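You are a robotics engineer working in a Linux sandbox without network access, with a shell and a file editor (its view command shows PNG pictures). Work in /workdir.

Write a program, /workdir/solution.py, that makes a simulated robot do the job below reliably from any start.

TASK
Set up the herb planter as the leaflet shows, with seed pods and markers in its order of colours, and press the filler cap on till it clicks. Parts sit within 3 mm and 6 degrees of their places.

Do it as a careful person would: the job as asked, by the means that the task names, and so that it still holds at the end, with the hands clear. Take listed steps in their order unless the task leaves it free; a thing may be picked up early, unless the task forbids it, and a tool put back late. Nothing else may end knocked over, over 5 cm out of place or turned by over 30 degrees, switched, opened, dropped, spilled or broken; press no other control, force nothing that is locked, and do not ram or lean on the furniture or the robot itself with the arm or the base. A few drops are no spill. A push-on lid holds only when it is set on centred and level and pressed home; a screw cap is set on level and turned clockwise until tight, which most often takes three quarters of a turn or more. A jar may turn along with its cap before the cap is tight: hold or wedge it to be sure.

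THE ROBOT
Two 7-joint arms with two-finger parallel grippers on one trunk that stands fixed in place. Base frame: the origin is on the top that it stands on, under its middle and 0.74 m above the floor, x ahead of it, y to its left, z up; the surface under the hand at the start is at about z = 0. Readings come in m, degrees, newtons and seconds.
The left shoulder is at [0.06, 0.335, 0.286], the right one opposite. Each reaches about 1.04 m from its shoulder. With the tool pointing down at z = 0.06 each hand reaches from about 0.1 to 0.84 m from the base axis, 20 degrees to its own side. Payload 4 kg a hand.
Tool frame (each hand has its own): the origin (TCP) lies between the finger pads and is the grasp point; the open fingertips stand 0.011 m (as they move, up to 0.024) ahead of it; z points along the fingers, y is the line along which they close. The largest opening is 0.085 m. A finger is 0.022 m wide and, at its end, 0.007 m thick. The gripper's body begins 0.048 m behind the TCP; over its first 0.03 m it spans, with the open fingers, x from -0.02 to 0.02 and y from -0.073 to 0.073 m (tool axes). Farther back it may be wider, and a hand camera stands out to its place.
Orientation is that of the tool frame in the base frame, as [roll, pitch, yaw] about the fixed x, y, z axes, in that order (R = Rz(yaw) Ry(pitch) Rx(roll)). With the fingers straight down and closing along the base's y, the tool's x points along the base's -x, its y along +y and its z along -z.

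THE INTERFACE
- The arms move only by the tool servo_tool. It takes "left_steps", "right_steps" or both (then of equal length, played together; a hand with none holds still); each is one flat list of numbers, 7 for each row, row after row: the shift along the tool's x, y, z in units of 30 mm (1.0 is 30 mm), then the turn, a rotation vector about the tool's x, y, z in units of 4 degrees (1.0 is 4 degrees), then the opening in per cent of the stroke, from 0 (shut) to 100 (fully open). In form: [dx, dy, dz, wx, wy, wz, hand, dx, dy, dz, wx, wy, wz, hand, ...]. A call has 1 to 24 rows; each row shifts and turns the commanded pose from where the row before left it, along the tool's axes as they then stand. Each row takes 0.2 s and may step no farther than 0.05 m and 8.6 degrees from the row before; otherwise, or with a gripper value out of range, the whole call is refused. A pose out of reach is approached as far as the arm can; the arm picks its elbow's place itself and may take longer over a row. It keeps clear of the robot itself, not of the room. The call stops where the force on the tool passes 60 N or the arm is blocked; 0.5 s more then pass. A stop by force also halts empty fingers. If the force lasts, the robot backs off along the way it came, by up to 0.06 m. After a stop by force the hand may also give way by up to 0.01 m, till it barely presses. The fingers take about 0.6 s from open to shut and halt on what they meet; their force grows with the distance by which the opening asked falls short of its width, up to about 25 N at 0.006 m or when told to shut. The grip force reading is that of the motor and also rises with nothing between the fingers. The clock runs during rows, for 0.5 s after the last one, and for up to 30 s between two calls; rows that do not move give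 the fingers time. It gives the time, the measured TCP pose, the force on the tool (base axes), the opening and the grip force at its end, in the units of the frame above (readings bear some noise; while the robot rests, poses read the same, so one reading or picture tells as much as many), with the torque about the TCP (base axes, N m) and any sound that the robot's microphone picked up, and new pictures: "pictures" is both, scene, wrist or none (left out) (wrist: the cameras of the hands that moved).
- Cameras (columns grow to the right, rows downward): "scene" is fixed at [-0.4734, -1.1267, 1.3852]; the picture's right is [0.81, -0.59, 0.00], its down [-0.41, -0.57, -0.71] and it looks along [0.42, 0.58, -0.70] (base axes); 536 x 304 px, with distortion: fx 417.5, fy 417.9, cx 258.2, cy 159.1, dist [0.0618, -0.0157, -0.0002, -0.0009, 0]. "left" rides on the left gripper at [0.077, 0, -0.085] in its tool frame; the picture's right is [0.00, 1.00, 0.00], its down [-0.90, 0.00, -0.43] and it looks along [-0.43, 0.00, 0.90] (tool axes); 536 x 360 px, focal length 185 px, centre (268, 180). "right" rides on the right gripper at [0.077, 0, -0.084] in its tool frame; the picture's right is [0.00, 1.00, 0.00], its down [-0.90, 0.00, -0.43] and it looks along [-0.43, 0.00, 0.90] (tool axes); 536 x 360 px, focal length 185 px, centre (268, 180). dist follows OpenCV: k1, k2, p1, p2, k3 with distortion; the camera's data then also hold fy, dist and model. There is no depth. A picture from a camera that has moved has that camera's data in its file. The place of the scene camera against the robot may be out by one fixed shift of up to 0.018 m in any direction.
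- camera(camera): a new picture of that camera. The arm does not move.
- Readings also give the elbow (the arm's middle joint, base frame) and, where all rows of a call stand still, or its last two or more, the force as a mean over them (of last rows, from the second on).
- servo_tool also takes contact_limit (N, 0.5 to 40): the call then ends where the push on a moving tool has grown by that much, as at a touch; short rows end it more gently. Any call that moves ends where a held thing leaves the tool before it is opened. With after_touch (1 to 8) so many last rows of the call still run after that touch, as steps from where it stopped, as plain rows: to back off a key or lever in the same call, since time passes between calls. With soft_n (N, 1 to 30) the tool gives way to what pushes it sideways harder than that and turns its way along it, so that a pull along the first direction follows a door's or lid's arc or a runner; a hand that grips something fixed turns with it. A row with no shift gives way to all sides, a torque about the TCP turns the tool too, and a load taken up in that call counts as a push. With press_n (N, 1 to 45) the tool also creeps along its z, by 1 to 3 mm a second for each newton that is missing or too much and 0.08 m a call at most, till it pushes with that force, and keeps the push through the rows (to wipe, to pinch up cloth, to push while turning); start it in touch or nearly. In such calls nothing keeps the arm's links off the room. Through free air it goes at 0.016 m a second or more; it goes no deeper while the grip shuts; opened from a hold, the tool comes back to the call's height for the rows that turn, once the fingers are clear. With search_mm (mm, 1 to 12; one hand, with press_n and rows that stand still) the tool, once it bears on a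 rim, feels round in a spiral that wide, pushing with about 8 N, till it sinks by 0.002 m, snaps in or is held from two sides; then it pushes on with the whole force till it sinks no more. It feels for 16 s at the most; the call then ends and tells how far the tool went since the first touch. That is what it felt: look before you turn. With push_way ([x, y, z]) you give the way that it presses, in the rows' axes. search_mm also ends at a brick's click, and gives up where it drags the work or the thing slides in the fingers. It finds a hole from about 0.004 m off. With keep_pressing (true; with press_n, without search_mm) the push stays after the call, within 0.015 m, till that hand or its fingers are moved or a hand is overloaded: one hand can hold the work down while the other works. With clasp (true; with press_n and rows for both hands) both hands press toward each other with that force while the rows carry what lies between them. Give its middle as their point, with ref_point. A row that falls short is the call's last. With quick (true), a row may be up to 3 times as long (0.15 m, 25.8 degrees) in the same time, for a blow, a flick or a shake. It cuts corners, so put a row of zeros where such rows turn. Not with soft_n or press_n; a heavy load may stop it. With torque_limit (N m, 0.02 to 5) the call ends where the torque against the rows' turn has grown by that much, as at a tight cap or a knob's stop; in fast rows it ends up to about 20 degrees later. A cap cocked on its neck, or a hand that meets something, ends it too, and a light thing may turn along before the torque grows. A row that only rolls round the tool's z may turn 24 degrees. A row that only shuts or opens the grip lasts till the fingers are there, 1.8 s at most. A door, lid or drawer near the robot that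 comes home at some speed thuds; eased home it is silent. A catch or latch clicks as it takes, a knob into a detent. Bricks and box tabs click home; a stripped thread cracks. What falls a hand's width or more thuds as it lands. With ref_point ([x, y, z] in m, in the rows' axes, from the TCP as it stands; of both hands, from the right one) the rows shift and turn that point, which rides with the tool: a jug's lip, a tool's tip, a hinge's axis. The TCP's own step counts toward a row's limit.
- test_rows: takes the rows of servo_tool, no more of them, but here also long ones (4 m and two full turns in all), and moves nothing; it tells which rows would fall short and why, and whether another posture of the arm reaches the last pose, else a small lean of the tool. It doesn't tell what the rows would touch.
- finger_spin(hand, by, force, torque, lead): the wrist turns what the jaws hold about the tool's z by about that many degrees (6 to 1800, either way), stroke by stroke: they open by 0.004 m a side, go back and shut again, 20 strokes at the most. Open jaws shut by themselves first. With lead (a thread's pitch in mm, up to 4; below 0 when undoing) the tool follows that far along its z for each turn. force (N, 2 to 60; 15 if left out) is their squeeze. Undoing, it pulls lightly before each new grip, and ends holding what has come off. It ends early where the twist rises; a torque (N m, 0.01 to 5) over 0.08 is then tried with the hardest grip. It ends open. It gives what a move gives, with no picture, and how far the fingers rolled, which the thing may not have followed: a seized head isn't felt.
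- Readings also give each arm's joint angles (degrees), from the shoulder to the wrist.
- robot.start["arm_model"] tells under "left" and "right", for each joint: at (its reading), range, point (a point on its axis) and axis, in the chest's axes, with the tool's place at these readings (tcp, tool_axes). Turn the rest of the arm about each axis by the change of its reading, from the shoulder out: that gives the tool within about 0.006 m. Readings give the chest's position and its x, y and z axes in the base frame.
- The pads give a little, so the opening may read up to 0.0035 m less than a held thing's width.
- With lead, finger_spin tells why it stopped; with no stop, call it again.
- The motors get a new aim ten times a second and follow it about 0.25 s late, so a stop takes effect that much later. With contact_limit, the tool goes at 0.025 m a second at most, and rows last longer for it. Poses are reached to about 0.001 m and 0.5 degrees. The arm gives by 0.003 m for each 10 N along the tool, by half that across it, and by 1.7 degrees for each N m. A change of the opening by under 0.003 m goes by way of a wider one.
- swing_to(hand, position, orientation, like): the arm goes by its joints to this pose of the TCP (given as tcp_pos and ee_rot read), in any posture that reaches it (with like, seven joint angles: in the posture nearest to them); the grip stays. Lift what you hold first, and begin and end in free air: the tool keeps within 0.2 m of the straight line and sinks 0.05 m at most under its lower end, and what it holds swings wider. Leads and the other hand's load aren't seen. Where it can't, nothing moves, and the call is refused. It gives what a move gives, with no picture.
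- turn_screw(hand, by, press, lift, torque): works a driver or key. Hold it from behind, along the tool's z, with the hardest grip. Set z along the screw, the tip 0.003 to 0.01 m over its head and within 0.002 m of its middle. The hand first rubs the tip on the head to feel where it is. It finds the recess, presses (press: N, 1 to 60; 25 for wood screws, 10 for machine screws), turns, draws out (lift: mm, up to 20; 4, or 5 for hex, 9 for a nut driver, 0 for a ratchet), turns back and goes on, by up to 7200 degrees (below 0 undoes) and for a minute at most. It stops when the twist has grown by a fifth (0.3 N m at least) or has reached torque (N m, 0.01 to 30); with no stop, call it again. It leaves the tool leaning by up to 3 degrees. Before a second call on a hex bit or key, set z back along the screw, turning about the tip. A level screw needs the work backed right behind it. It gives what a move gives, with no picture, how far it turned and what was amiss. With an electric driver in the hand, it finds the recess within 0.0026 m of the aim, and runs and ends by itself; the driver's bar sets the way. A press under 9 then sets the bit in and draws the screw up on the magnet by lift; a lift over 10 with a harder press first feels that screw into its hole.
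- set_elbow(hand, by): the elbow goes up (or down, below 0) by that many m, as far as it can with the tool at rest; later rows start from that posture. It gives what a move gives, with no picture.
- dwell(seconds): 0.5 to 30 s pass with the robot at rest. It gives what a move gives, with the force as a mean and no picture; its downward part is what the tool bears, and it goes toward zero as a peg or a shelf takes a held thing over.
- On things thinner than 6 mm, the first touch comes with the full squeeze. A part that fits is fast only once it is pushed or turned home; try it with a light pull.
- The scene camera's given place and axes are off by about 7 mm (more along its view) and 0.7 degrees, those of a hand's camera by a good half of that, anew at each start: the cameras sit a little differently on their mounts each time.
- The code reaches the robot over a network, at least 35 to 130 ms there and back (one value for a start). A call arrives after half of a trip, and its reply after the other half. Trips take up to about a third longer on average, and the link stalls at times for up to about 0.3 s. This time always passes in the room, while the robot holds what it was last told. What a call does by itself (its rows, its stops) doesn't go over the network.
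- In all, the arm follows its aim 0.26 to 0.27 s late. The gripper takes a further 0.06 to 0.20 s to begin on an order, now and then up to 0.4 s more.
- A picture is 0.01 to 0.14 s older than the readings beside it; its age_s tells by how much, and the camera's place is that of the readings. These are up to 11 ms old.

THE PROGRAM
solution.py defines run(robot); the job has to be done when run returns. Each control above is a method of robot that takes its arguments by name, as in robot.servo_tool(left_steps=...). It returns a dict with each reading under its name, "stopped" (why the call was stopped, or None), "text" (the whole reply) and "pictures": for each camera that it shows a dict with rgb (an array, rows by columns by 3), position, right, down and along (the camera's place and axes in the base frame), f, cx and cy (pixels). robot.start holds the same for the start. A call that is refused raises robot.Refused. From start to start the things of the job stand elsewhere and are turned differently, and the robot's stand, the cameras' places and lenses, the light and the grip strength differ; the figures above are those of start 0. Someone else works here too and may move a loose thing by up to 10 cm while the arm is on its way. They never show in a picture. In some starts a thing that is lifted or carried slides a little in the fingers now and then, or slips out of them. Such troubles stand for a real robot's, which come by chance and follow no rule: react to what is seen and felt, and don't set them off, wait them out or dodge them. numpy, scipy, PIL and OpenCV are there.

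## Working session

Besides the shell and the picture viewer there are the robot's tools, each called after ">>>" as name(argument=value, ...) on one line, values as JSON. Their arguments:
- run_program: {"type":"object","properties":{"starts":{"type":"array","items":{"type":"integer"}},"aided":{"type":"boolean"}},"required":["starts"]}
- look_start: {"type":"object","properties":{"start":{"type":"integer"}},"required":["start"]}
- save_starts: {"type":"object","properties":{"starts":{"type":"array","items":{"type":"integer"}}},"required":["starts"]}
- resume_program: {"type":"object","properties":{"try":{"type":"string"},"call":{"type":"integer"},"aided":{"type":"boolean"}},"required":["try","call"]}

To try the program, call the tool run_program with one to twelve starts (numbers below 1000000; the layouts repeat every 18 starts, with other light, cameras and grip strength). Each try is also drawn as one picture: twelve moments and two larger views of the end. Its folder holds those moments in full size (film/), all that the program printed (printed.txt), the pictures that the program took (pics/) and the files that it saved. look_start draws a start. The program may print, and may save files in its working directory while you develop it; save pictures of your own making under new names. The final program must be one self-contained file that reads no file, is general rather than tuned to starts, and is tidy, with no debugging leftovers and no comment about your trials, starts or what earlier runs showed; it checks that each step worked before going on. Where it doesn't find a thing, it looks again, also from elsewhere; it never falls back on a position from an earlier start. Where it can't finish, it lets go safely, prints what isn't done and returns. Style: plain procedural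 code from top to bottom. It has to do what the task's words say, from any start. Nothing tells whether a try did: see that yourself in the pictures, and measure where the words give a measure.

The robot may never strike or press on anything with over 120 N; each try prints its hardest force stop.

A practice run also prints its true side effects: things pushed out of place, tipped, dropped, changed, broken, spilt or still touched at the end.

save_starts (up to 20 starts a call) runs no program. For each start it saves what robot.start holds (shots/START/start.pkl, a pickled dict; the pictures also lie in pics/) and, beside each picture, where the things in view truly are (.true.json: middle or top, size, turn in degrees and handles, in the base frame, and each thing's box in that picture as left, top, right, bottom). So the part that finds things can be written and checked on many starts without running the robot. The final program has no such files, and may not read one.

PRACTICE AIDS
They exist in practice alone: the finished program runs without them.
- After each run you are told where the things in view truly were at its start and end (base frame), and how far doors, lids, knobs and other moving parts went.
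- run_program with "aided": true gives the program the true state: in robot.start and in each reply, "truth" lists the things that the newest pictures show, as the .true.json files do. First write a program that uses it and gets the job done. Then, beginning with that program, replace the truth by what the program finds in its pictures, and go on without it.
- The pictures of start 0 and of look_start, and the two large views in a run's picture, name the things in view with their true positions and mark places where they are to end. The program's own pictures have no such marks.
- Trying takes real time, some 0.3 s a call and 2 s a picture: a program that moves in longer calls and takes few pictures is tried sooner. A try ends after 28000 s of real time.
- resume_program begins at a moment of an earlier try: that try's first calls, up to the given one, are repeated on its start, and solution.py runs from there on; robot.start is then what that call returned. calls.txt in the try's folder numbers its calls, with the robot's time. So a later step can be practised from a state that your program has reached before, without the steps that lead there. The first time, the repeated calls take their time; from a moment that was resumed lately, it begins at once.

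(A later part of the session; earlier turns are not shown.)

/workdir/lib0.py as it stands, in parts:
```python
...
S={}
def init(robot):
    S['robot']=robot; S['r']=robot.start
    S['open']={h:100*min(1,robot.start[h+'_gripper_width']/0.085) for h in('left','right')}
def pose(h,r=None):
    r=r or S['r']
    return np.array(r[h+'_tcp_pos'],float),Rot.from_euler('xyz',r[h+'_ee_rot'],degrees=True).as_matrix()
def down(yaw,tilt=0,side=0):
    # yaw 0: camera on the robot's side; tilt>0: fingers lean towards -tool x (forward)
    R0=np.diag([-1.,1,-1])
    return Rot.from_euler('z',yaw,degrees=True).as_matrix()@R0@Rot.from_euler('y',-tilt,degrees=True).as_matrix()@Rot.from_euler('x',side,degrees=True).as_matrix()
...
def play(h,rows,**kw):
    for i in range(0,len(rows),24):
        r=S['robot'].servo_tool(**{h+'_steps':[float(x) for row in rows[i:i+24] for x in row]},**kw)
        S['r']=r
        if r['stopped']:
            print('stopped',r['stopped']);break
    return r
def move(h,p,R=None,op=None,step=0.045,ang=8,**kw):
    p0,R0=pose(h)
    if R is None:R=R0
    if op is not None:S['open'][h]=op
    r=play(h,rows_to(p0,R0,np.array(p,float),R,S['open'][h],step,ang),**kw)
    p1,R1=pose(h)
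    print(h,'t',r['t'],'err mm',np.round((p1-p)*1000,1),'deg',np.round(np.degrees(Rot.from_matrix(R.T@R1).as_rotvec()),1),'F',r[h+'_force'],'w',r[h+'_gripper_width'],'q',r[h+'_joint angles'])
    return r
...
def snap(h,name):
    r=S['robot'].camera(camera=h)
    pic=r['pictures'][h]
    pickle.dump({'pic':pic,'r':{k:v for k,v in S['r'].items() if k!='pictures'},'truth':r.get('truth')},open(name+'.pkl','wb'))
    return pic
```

View /workdir/tmp/a.png

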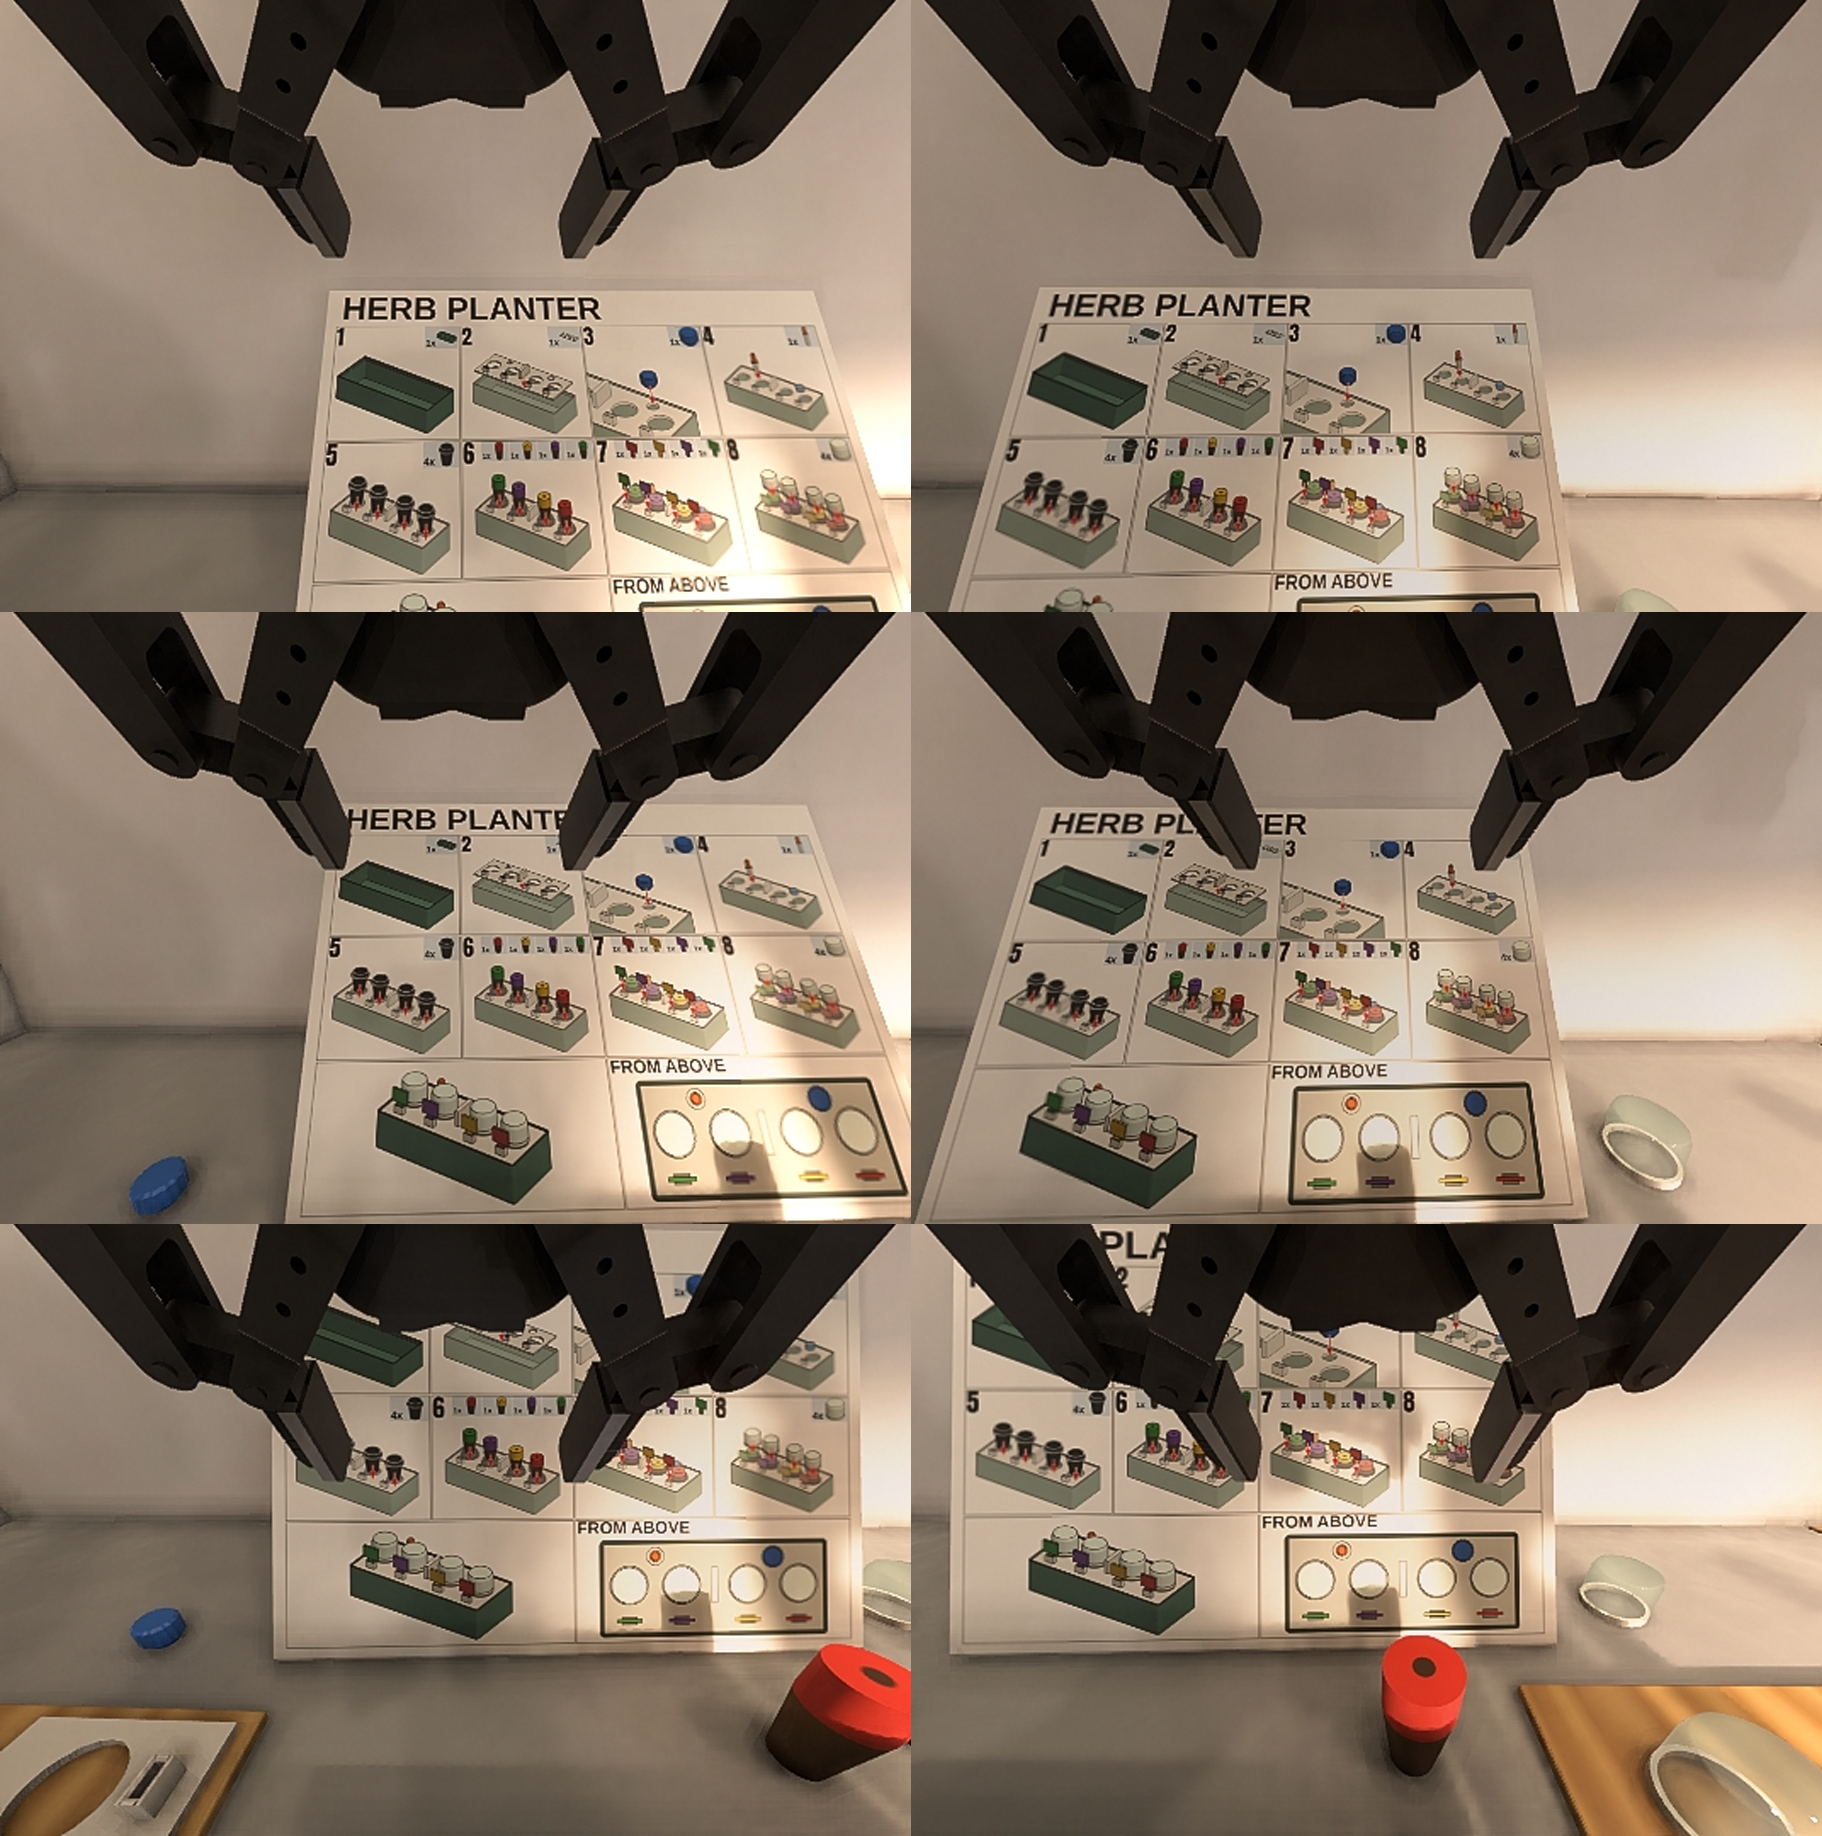

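View /workdir/tmp/b.png

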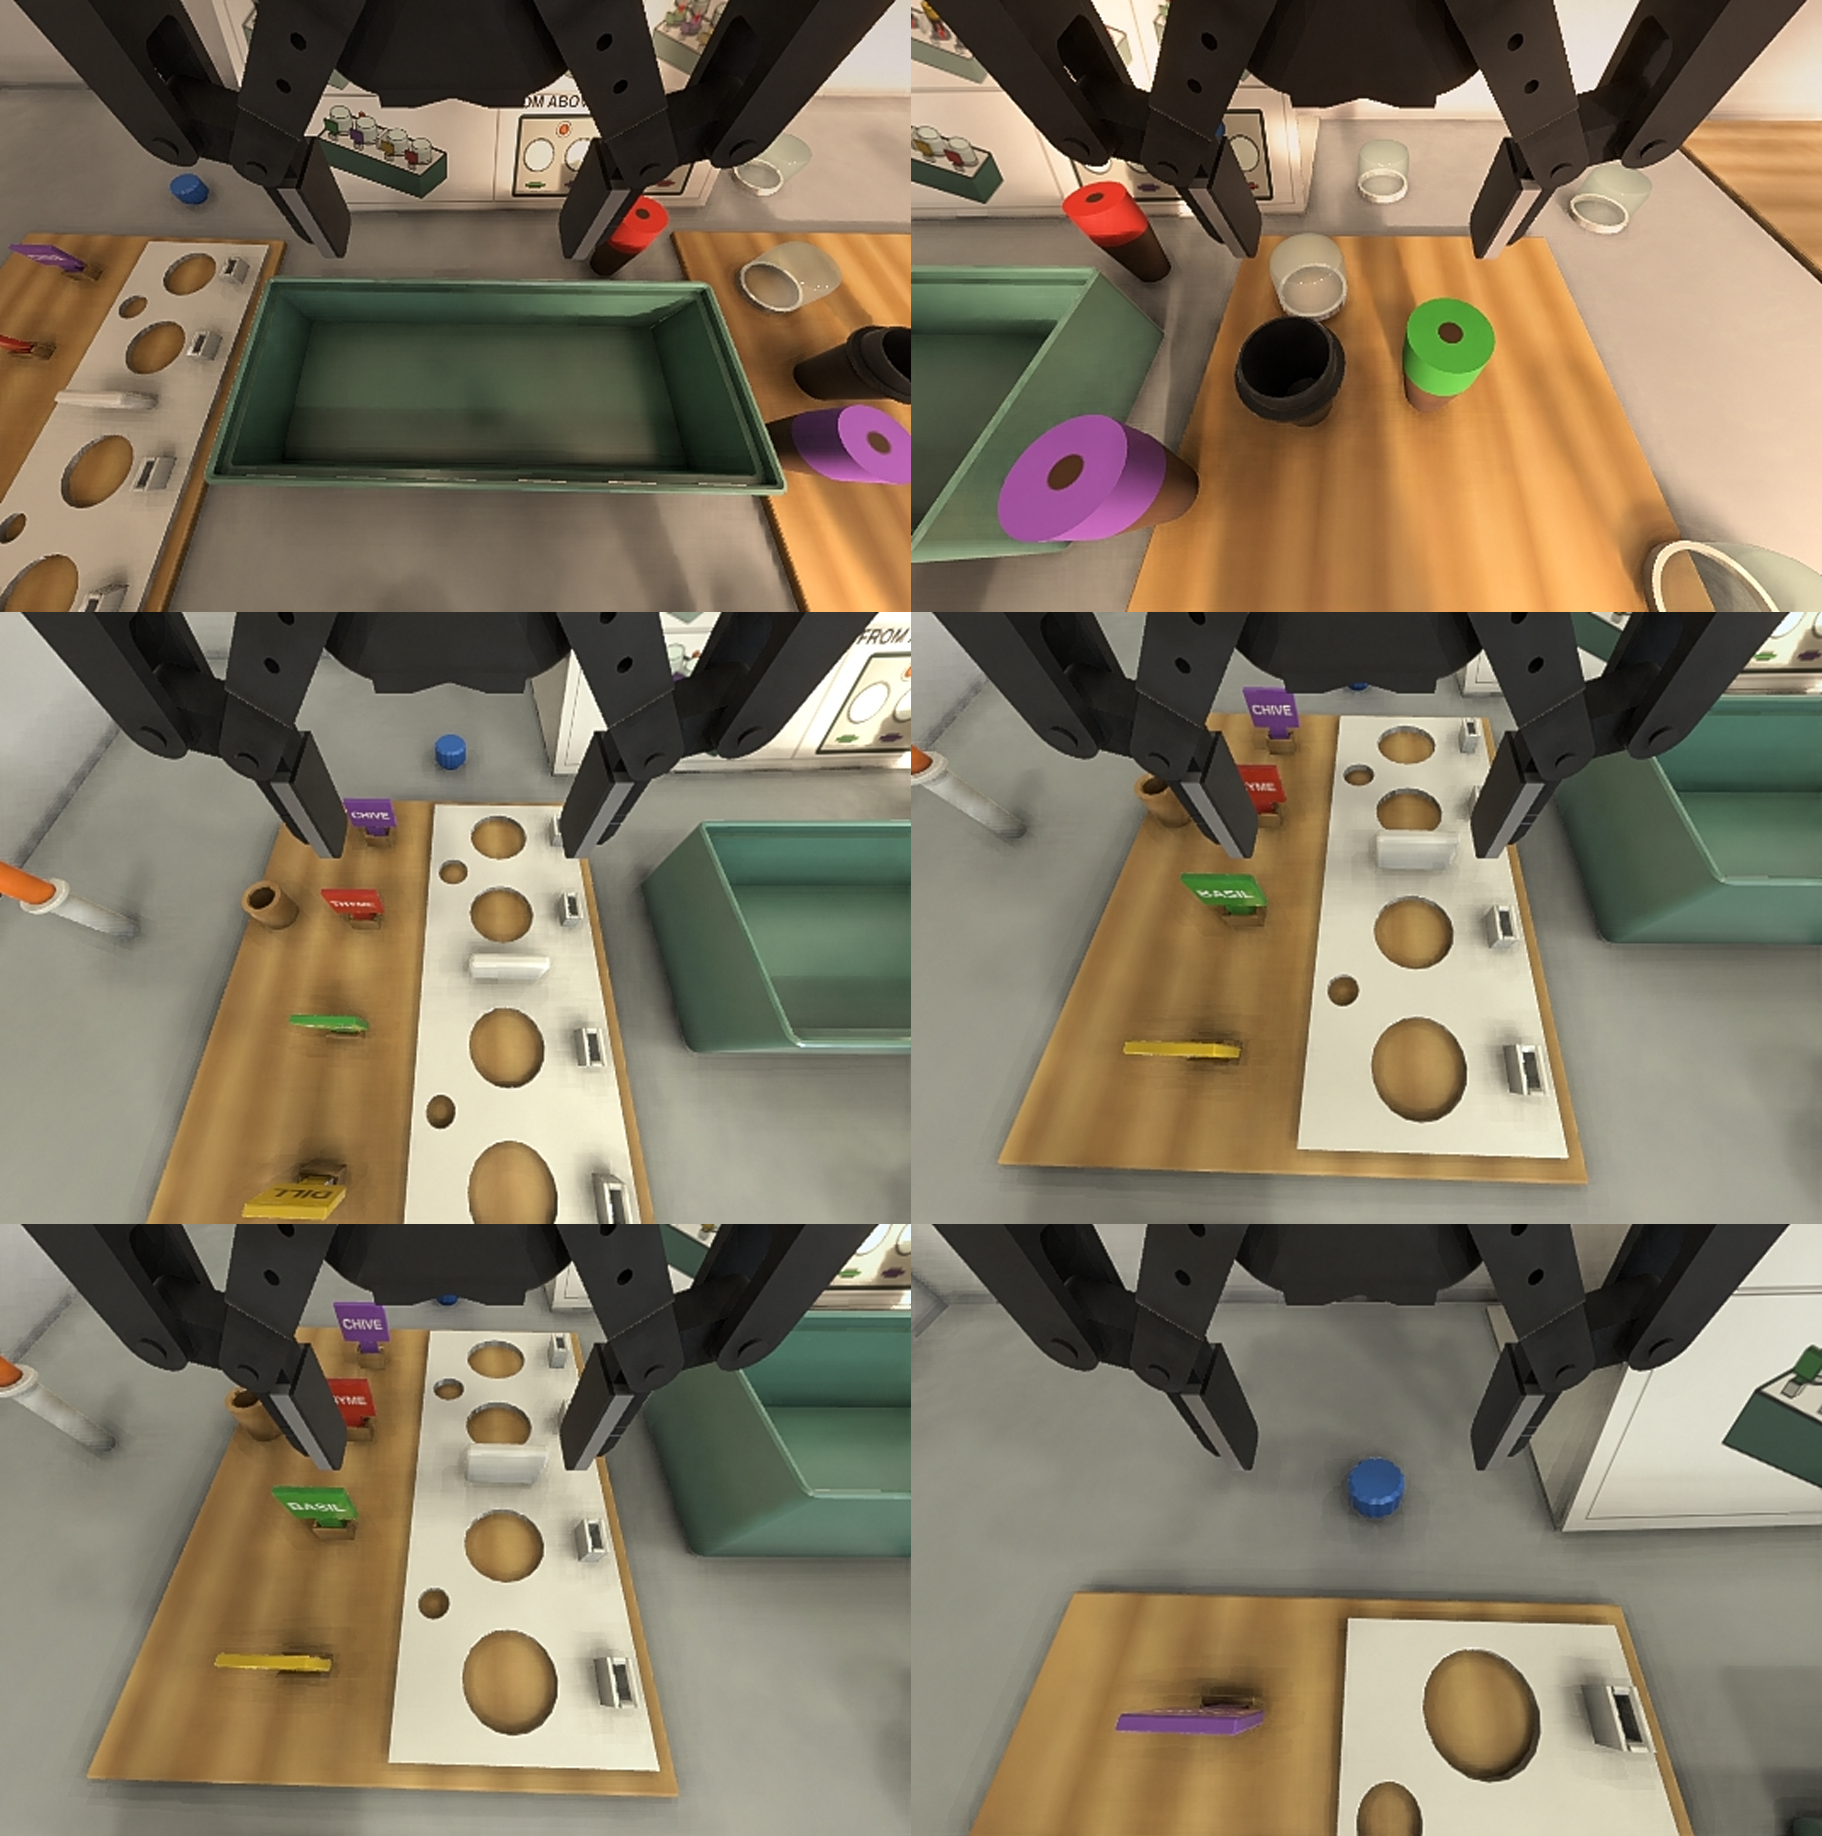

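View /workdir/runs/003_start0/film.png

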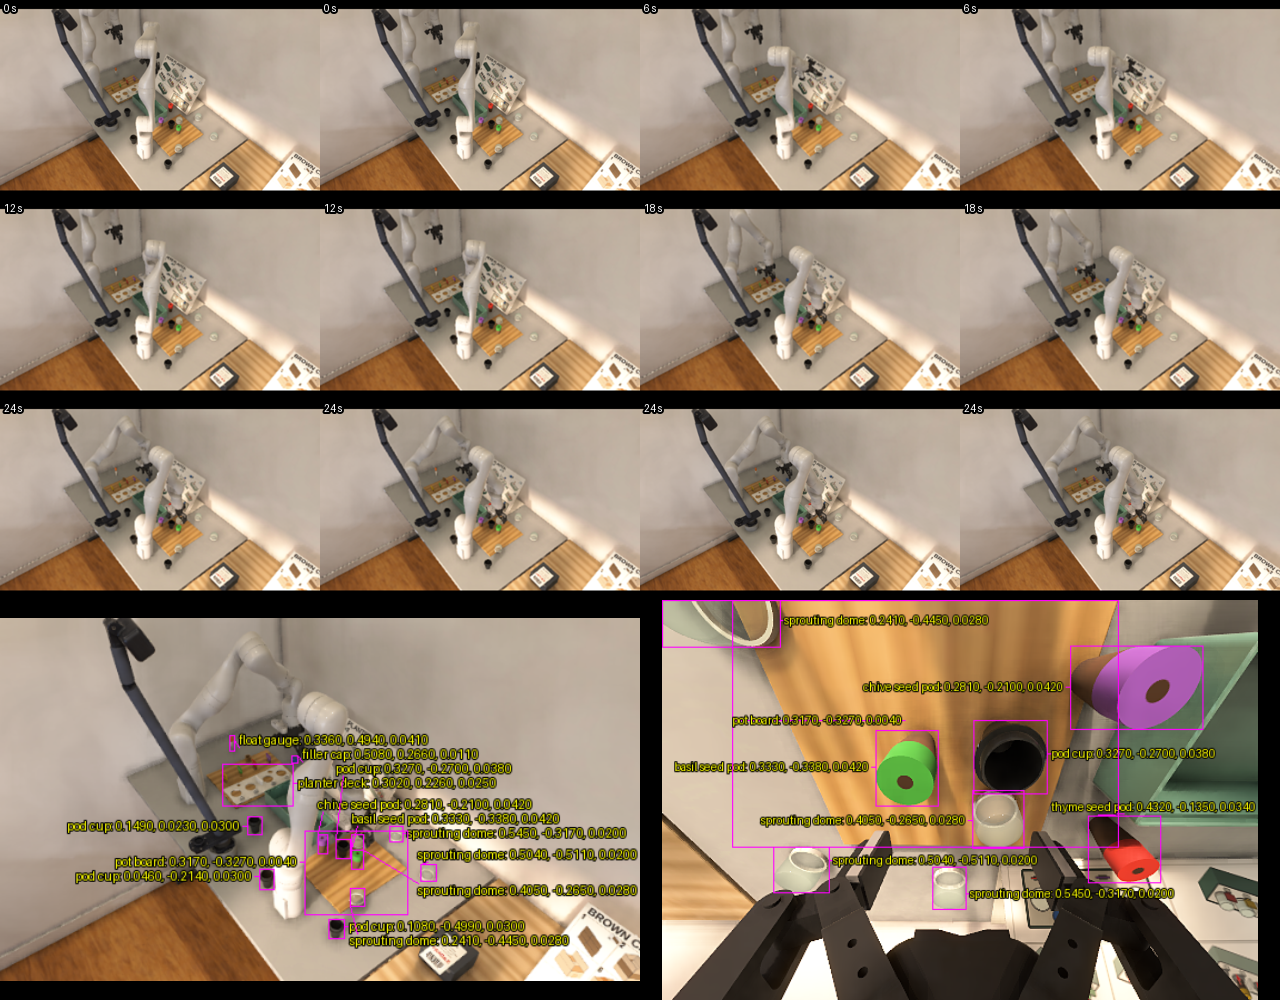

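```bash
cd /workdir; ls runs/003_start0/film; python3 - <<'E'
import pickle,glob
seen={}
for f in glob.glob('runs/003_start0/*.pkl'):
    d=pickle.load(open(f,'rb'))
    tr=d['truth']
    if isinstance(tr,dict): tr=tr.get('things',tr)
    for t in tr:
        seen[(t['name'],tuple(t['centre']))]=t
for k in sorted(seen): print({a:b for a,b in seen[k].items() if a not in('box',)})
print(d['truth'][:2] if isinstance(d['truth'],list) else d['truth'].keys())
E
```

```text
00_0s.png
01_0s.png
02_6s.png
03_6s.png
04_12s.png
05_12s.png
06_18s.png
07_18s.png
08_24s.png
09_24s.png
10_24s.png
11_24s.png
{'name': 'basil marker', 'centre': [0.269, 0.323, 0.03], 'size': [0.032, 0.004, 0.043], 'yaw': -91.0, 'tilt': 0, 'foot_top_z': [0.008, 0.051]}
{'name': 'basil seed pod', 'centre': [0.333, -0.338, 0.042], 'size': [0.035, 0.035, 0.068], 'yaw': 68.0, 'tilt': 0, 'foot_top_z': [0.008, 0.076]}
{'name': 'chive marker', 'centre': [0.409, 0.32, 0.03], 'size': [0.032, 0.004, 0.043], 'yaw': -91.0, 'tilt': 0, 'foot_top_z': [0.008, 0.051]}
{'name': 'chive seed pod', 'centre': [0.281, -0.21, 0.042], 'size': [0.035, 0.035, 0.068], 'yaw': 79.0, 'tilt': 0, 'foot_top_z': [0.008, 0.076]}
{'name': 'dill marker', 'centre': [0.199, 0.324, 0.03], 'size': [0.032, 0.004, 0.043], 'yaw': -91.0, 'tilt': 0, 'foot_top_z': [0.008, 0.051]}
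{'name': 'filler cap', 'centre': [0.508, 0.266, 0.011], 'size': [0.028, 0.028, 0.021], 'yaw': 180.0, 'tilt': 0, 'foot_top_z': [0.0, 0.021]}
{'name': 'float gauge', 'centre': [0.336, 0.494, 0.041], 'size': [0.022, 0.022, 0.081], 'yaw': 91.0, 'tilt': 0, 'foot_top_z': [0.0, 0.081]}
{'name': 'planter deck', 'centre': [0.302, 0.226, 0.025], 'size': [0.28, 0.11, 0.033], 'yaw': -1.0, 'tilt': 0, 'foot_top_z': [0.008, 0.041]}
{'name': 'pod cup', 'centre': [0.046, -0.214, 0.03], 'size': [0.049, 0.049, 0.059], 'yaw': -127.0, 'tilt': 0, 'foot_top_z': [0.0, 0.059]}
{'name': 'pod cup', 'centre': [0.108, -0.499, 0.03], 'size': [0.049, 0.049, 0.059], 'yaw': 29.0, 'tilt': 0, 'foot_top_z': [0.0, 0.059]}
{'name': 'pod cup', 'centre': [0.149, 0.023, 0.03], 'size': [0.049, 0.049, 0.059], 'yaw': -122.0, 'tilt': 0, 'foot_top_z': [0.0, 0.059]}
{'name': 'pod cup', 'centre': [0.327, -0.27, 0.038], 'size': [0.049, 0.049, 0.059], 'yaw': -96.0, 'tilt': 0, 'foot_top_z': [0.008, 0.067]}
{'name': 'pot board', 'centre': [0.317, -0.327, 0.004], 'size': [0.245, 0.3, 0.008], 'yaw': -90.0, 'tilt': 0, 'foot_top_z': [0.0, 0.008]}
{'name': 'sprouting dome', 'centre': [0.241, -0.445, 0.028], 'size': [0.048, 0.048, 0.04], 'yaw': -80.0, 'tilt': 0, 'foot_top_z': [0.008, 0.048]}
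{'name': 'sprouting dome', 'centre': [0.405, -0.265, 0.028], 'size': [0.048, 0.048, 0.04], 'yaw': -116.0, 'tilt': 0, 'foot_top_z': [0.008, 0.048]}
{'name': 'sprouting dome', 'centre': [0.504, -0.511, 0.02], 'size': [0.048, 0.048, 0.04], 'yaw': -29.0, 'tilt': 0, 'foot_top_z': [0.0, 0.04]}
{'name': 'sprouting dome', 'centre': [0.545, -0.317, 0.02], 'size': [0.048, 0.048, 0.04], 'yaw': -100.0, 'tilt': 0, 'foot_top_z': [0.0, 0.04]}
{'name': 'thyme marker', 'centre': [0.339, 0.321, 0.03], 'size': [0.032, 0.004, 0.043], 'yaw': -91.0, 'tilt': 0, 'foot_top_z': [0.008, 0.051]}
{'name': 'thyme seed pod', 'centre': [0.432, -0.135, 0.034], 'size': [0.035, 0.035, 0.068], 'yaw': -42.0, 'tilt': 0, 'foot_top_z': [0.0, 0.068]}
[{'name': 'planter deck', 'centre': [0.302, 0.226, 0.025], 'size': [0.28, 0.11, 0.033], 'yaw': -1.0, 'tilt': 0, 'foot_top_z': [0.008, 0.041]}, {'name': 'pod cup', 'centre': [0.108, -0.499, 0.03], 'size': [0.049, 0.049, 0.059], 'yaw': 29.0, 'tilt': 0, 'foot_top_z': [0.0, 0.059]}]
```

```bash
cd /workdir
python3 - <<'E'
import pickle,numpy as np
from scipy.spatial.transform import Rotation as Rot
np.set_printoptions(precision=4,suppress=True,linewidth=200)
for s in range(18):
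    st=pickle.load(open(f'shots/{s}/start.pkl','rb'))
    out=[]
    for h in('left','right'):
        p=st['pictures'][h]
        R=Rot.from_euler('xyz',st[h+'_ee_rot'],degrees=True).as_matrix()
        out+=[R.T@(p['position']-st[h+'_tcp_pos']),R.T@p['along'],p['f'],p['cx'],p['cy'],p.get('dist'),p['rgb'].shape[:2]]
    print(s,*out)
    if s<4: print(st['arm_model']['right']['point'][:2],st['arm_model']['left']['point'][:2],st['chest position'])
E
```

```text
0 [ 0.0766  0.0002 -0.0848] [-0.4306 -0.0013  0.9026] 184.8 268.0 180.0 None (360, 536) [ 0.0778  0.0014 -0.0849] [-0.4308 -0.0007  0.9024] 184.8 268.0 180.0 None (360, 536)
[[0.06, -0.33, -0.1283], [0.0641, -0.3335, 0.0]] [[0.06, 0.33, -0.1283], [0.0595, 0.3354, 0.0]] [-0.0, 0.0001, 0.2857]
1 [ 0.0774 -0.0002 -0.0843] [-0.429   0.0002  0.9034] 184.8 268.0 180.0 None (360, 536) [ 0.0763  0.0009 -0.0851] [-0.4291  0.0002  0.9033] 184.8 268.0 180.0 None (360, 536)
[[0.06, -0.33, -0.1283], [0.063, -0.3344, 0.0]] [[0.06, 0.33, -0.1283], [0.0627, 0.3346, 0.0]] [-0.0001, -0.0001, 0.2858]
2 [ 0.077  -0.0003 -0.0848] [-0.4305  0.0011  0.9026] 184.8 268.0 180.0 None (360, 536) [ 0.0765 -0.001  -0.085 ] [-0.4307  0.0012  0.9025] 184.8 268.0 180.0 None (360, 536)
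[[0.06, -0.33, -0.1283], [0.0638, -0.3338, 0.0]] [[0.06, 0.33, -0.1283], [0.0621, 0.3349, 0.0]] [-0.0001, -0.0001, 0.2859]
3 [ 0.0769 -0.0002 -0.0845] [-0.4296 -0.0001  0.903 ] 184.8 268.0 180.0 None (360, 536) [ 0.0757 -0.0004 -0.0851] [-0.4298  0.0003  0.9029] 184.8 268.0 180.0 None (360, 536)
[[0.06, -0.33, -0.1283], [0.0619, -0.335, 0.0]] [[0.06, 0.33, -0.1283], [0.0617, 0.3351, 0.0]] [-0.0002, -0.0002, 0.2856]
4 [ 0.0773 -0.0002 -0.0849] [-0.4312 -0.0004  0.9023] 184.8 268.0 180.0 None (360, 536) [ 0.0758 -0.001  -0.0852] [-0.4311 -0.0002  0.9023] 184.8 268.0 180.0 None (360, 536)
5 [ 0.0771  0.0004 -0.0846] [-0.4299 -0.0001  0.9029] 184.8 268.0 180.0 None (360, 536) [ 0.078  -0.0004 -0.0851] [-0.4301 -0.001   0.9028] 184.8 268.0 180.0 None (360, 536)
6 [ 0.0766 -0.0002 -0.0848] [-0.4312  0.      0.9023] 184.8 268.0 180.0 None (360, 536) [ 0.077   0.0017 -0.085 ] [-0.4313  0.0002  0.9022] 184.8 268.0 180.0 None (360, 536)
7 [ 0.0768 -0.0001 -0.0846] [-0.4302 -0.0001  0.9027] 184.8 268.0 180.0 None (360, 536) [ 0.076   0.0002 -0.0851] [-0.4292 -0.001   0.9032] 184.8 268.0 180.0 None (360, 536)
8 [ 0.077  -0.0003 -0.0848] [-0.4315 -0.0006  0.902 ] 184.8 268.0 180.0 None (360, 536) [ 0.0762 -0.0014 -0.0849] [-0.4305 -0.0002  0.9026] 184.8 268.0 180.0 None (360, 536)
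9 [ 0.0773  0.0004 -0.085 ] [-0.4293  0.0006  0.9031] 184.8 268.0 180.0 None (360, 536) [ 0.0782 -0.001  -0.085 ] [-0.4302 -0.0004  0.9027] 184.8 268.0 180.0 None (360, 536)
10 [ 0.0774 -0.     -0.0846] [-0.4299 -0.0007  0.9029] 184.8 268.0 180.0 None (360, 536) [ 0.0789 -0.0012 -0.0846] [-0.4295 -0.0013  0.903 ] 184.8 268.0 180.0 None (360, 536)
11 [ 0.0765  0.0001 -0.0848] [-0.4295  0.0001  0.9032] 184.8 268.0 180.0 None (360, 536) [ 0.0776  0.0014 -0.085 ] [-0.4307  0.0009  0.9026] 184.8 268.0 180.0 None (360, 536)
12 [ 0.0768 -0.0004 -0.0846] [-0.4311  0.0013  0.9023] 184.8 268.0 180.0 None (360, 536) [ 0.0757  0.0005 -0.0848] [-0.4307  0.0008  0.9025] 184.8 268.0 180.0 None (360, 536)
13 [ 0.077  -0.     -0.0847] [-0.4306 -0.0002  0.9026] 184.8 268.0 180.0 None (360, 536) [ 0.0771 -0.0017 -0.0853] [-0.4307 -0.0002  0.9025] 184.8 268.0 180.0 None (360, 536)
14 [ 0.0766 -0.0001 -0.0848] [-0.4309  0.0009  0.9025] 184.8 268.0 180.0 None (360, 536) [ 0.0773  0.0007 -0.0849] [-0.43    0.0001  0.9028] 184.8 268.0 180.0 None (360, 536)
15 [ 0.077  -0.0003 -0.0849] [-0.4313  0.0007  0.9022] 184.8 268.0 180.0 None (360, 536) [ 0.0756 -0.0008 -0.0852] [-0.4315  0.0007  0.9022] 184.8 268.0 180.0 None (360, 536)
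16 [ 0.0771  0.0002 -0.0845] [-0.4311  0.0007  0.9023] 184.8 268.0 180.0 None (360, 536) [ 0.0782 -0.0007 -0.0851] [-0.4318  0.0003  0.9019] 184.8 268.0 180.0 None (360, 536)
17 [ 0.0768  0.0005 -0.0849] [-0.4309  0.0011  0.9024] 184.8 268.0 180.0 None (360, 536) [ 0.0776  0.0013 -0.0853] [-0.4305  0.0014  0.9026] 184.8 268.0 180.0 None (360, 536)
```

```bash
cd /workdir; cat lib0.py > solution.py; cat >> solution.py <<'E'
def go(h,p,R,name=None,**kw):
    move(h,p,R,**kw)
    r=play(h,[[0,0,0,0,0,0,S['open'][h]]]*2)
    print('  settled',np.round((pose(h)[0]-p)*1000,1))
    move(h,p,R)
    r=play(h,[[0,0,0,0,0,0,S['open'][h]]]*2)
    print('  settled',np.round((pose(h)[0]-p)*1000,1))
    if name: snap(h,name)
def look(h,T,dist,yaw,tilt,name,u=0.0):
    R=down(yaw,tilt)
    a=np.array([-0.43,0,0.903]); d=np.array([-0.903,0,-0.43])
    v=a-0.35*d; v/=np.linalg.norm(v)
    cam=np.array(T)-R@v*dist
    p=cam-R@np.array([0.077,0,-0.085])
    p0,R0=pose(h)
    if p0[2]<0.15: move(h,[p0[0],p0[1],0.17])
    move(h,[p[0],p[1],max(p[2],0.17)],R)
    go(h,p,R,name)
def run(robot):
    init(robot)
    h='left'
    move('right',[0.35,-0.3,0.3],down(0))
    D=[0.302,0.226,0.012]
    for i,(d,yaw,tilt) in enumerate([(0.25,0,0),(0.25,-45,0),(0.22,-90,0),(0.22,-90,25),(0.22,-90,-20),(0.2,-135,0),(0.25,45,0),(0.22,90,0),(0.18,90,20),(0.3,0,-20)]):
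        look(h,D,d,yaw,tilt,f'L_deck{i}')
    for i,(T,d,yaw,tilt) in enumerate([([0.23,0.226,0.012],0.15,0,0),([0.37,0.226,0.012],0.15,0,0),([0.37,0.2,0.012],0.15,-90,0),([0.23,0.2,0.012],0.15,-90,0)]):
        look(h,T,d,yaw,tilt,f'L_deckc{i}')
    move(h,[0.35,0.4,0.3],down(0))
    h='right'
    T=[0.31,-0.02,0.07]
    for i,(d,yaw,tilt) in enumerate([(0.22,0,0),(0.22,45,0),(0.22,90,0),(0.2,90,25),(0.22,-45,0),(0.22,-90,0),(0.2,0,-20)]):
        look(h,T,d,yaw,tilt,f'R_tank{i}')
    for i,(d,yaw,tilt) in enumerate([(0.25,90,0),(0.25,45,10),(0.22,90,25),(0.25,0,0),(0.25,135,0)]):
        look(h,D,d,yaw,tilt,f'R_deck{i}')
E
```

```text
(no output)
```

>>> run_program(starts=[0])

```text
start 0: the program ran to its end; ended at 173 s after 165 calls; force stops 0; side effects: none; picture: runs/004_start0/film.png
truly, at the start (base frame, m): planter deck middle [0.302, 0.226, 0.025], turned -1.0 degrees; pod cup middle [0.108, -0.499, 0.03], turned 29.0 degrees; basil seed pod middle [0.333, -0.338, 0.042], turned 68.0 degrees; sprouting dome middle [0.241, -0.445, 0.028], turned -80.0 degrees; basil marker middle [0.269, 0.323, 0.03], turned -91.0 degrees; pod cup middle [0.046, -0.214, 0.03], turned -127.0 degrees; chive seed pod middle [0.281, -0.21, 0.042], turned 79.0 degrees; sprouting dome middle [0.545, -0.317, 0.02], turned -100.0 degrees; chive marker middle [0.409, 0.32, 0.03], turned -91.0 degrees; pod cup middle [0.149, 0.023, 0.03], turned -122.0 degrees; dill seed pod middle [0.162, -0.141, 0.034], turned 136.0 degrees; sprouting dome middle [0.504, -0.511, 0.02], turned -29.0 degrees; dill marker middle [0.199, 0.324, 0.03], turned -91.0 degrees; pod cup middle [0.327, -0.27, 0.038], turned -96.0 degrees; thyme seed pod middle [0.432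, -0.135, 0.034], turned -42.0 degrees; sprouting dome middle [0.405, -0.265, 0.028], turned -116.0 degrees
truly, at the end (base frame, m): planter deck middle [0.302, 0.226, 0.025], turned -1.0 degrees; pod cup middle [0.108, -0.499, 0.03], turned 29.0 degrees; basil seed pod middle [0.333, -0.338, 0.042], turned 68.0 degrees; sprouting dome middle [0.241, -0.445, 0.028], turned -80.0 degrees; basil marker middle [0.269, 0.323, 0.03], turned -91.0 degrees; pod cup middle [0.046, -0.214, 0.03], turned -127.0 degrees; chive seed pod middle [0.281, -0.21, 0.042], turned 79.0 degrees; sprouting dome middle [0.545, -0.317, 0.02], turned -100.0 degrees; chive marker middle [0.409, 0.32, 0.03], turned -91.0 degrees; pod cup middle [0.149, 0.023, 0.03], turned -122.0 degrees; sprouting dome middle [0.504, -0.511, 0.02], turned -29.0 degrees; dill marker middle [0.199, 0.324, 0.03], turned -91.0 degrees; pod cup middle [0.327, -0.27, 0.038], turned -96.0 degrees; thyme seed pod middle [0.432, -0.135, 0.034], turned -42.0 degrees; sprouting dome middle [0.405, -0.265, 0.028], turned -116.0 degrees; thyme marker middle [0.339, 0.321, 0.03], turned -91.0 degrees
7, 33.6, 83.6, 112.3]
  settled [ 0.3 -0.7  0.1]
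right t 140.0 err mm [ 0.2  0.8 -0.4] deg [0.3 0.  0.3] F [-0.3, -0.6, -0.5] w 0.0851 q [4.8, 57.6, -65.6, 78.1, 33.3, 84.0, 111.8]
  settled [ 0.   0.8 -0.4]
right t 144.8 err mm [-1.8 -0.3  0.7] deg [-0.3 -0.1 -0. ] F [-0.6, 0.2, -0.3] w 0.0851 q [50.4, 75.0, -95.4, 42.8, 83.2, 104.5, 175.3]
right t 145.6 err mm [1.5 0.8 0. ] deg [ 0.1  0.2 -0. ] F [0.5, 0.9, -0.2] w 0.0851 q [51.5, 78.0, -104.4, 42.0, 92.7, 108.7, 175.5]
  settled [ 1.3  0.9 -0.1]
right t 147.4 err mm [-1.2 -0.2  1.2] deg [-0.2 -0.2 -0. ] F [0.4, 0.3, -0.9] w 0.0851 q [51.0, 78.0, -104.6, 43.0, 92.2, 108.5, 174.8]
  settled [-1.  -0.2  1. ]
right t 150.2 err mm [ 0.7  0.8 -0.4] deg [-0.1 -0.5 -0.1] F [-0.1, -0.5, -0.2] w 0.0851 q [39.3, 74.6, -99.2, 67.7, 88.5, 99.3, 117.4]
right t 151.0 err mm [-0.4  0.2 -0.3] deg [-0.  -0.  -0.2] F [0.5, 0.3, 0.2] w 0.0851 q [39.5, 74.7, -99.2, 67.1, 88.1, 99.7, 117.8]
  settled [-0.3  0.2 -0.2]
right t 152.8 err mm [-0.  -0.3  0.5] deg [0.2 0.5 0.3] F [-0.1, 0.4, 0.3] w 0.0851 q [39.7, 74.5, -99.1, 66.4, 87.8, 100.0, 117.8]
  settled [-0.  -0.4  0.5]
right t 155.6 err mm [-1.3 -0.8  0.2] deg [ 0.1 -0.4 -0.5] F [-0.4, -0.3, 0.0] w 0.0851 q [23.6, 81.8, -107.6, 92.8, 92.8, 84.6, 152.7]
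right t 156.4 err mm [ 1.5 -1.5  0.5] deg [0.  0.2 0.3] F [0.4, 0.1, 0.3] w 0.0851 q [23.5, 83.3, -107.2, 92.9, 93.8, 84.7, 152.3]
  settled [ 1.6 -0.8  0.1]
right t 158.2 err mm [ 0.8 -0.4  0.2] deg [0.  0.3 0.3] F [-0.1, -0.9, -0.1] w 0.0851 q [23.8, 83.2, -107.0, 92.7, 93.8, 84.6, 152.3]
  settled [ 0.8 -0.4  0.3]
right t 162.3 err mm [-1.4  1.2 -0.8] deg [-0.  -0.2 -0.2] F [-0.1, -1.0, -0.4] w 0.0851 q [40.7, 74.2, -94.4, 51.8, 80.2, 103.1, 86.0]
right t 163.1 err mm [ 0.7 -0.2 -0.6] deg [-0.4  0.1  0.2] F [-0.1, -0.9, -0.3] w 0.0851 q [40.1, 74.2, -94.6, 52.2, 80.0, 102.8, 85.7]
  settled [ 0.8 -0.3 -0.8]
right t 164.8 err mm [ 0.9 -0.2  0. ] deg [ 0.4 -0.  -0.3] F [0.4, 0.1, 0.8] w 0.0851 q [40.7, 74.1, -94.2, 51.0, 80.0, 103.5, 86.8]
  settled [ 0.7 -0.1  0. ]
right t 169.2 err mm [22.9 -9.2  0.4] deg [-0.1 -0.  38.5] F [0.0, 0.4, -0.7] w 0.0851 q [47.5, 78.8, -106.3, 52.3, 90.8, 109.7, 175.1]
right t 170.0 err mm [23.1 -9.3  0.8] deg [-0.  -0.  38.6] F [-0.4, 0.3, 0.0] w 0.0851 q [47.5, 78.7, -106.3, 52.3, 90.8, 109.7, 175.1]
  settled [23.2 -9.3  0.7]
right t 171.8 err mm [23.2 -9.3  0.7] deg [-0.  -0.  38.6] F [-0.2, -0.6, -0.2] w 0.0851 q [47.5, 78.7, -106.3, 52.3, 90.8, 109.7, 175.1]
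  settled [23.2 -9.3  0.7]
```

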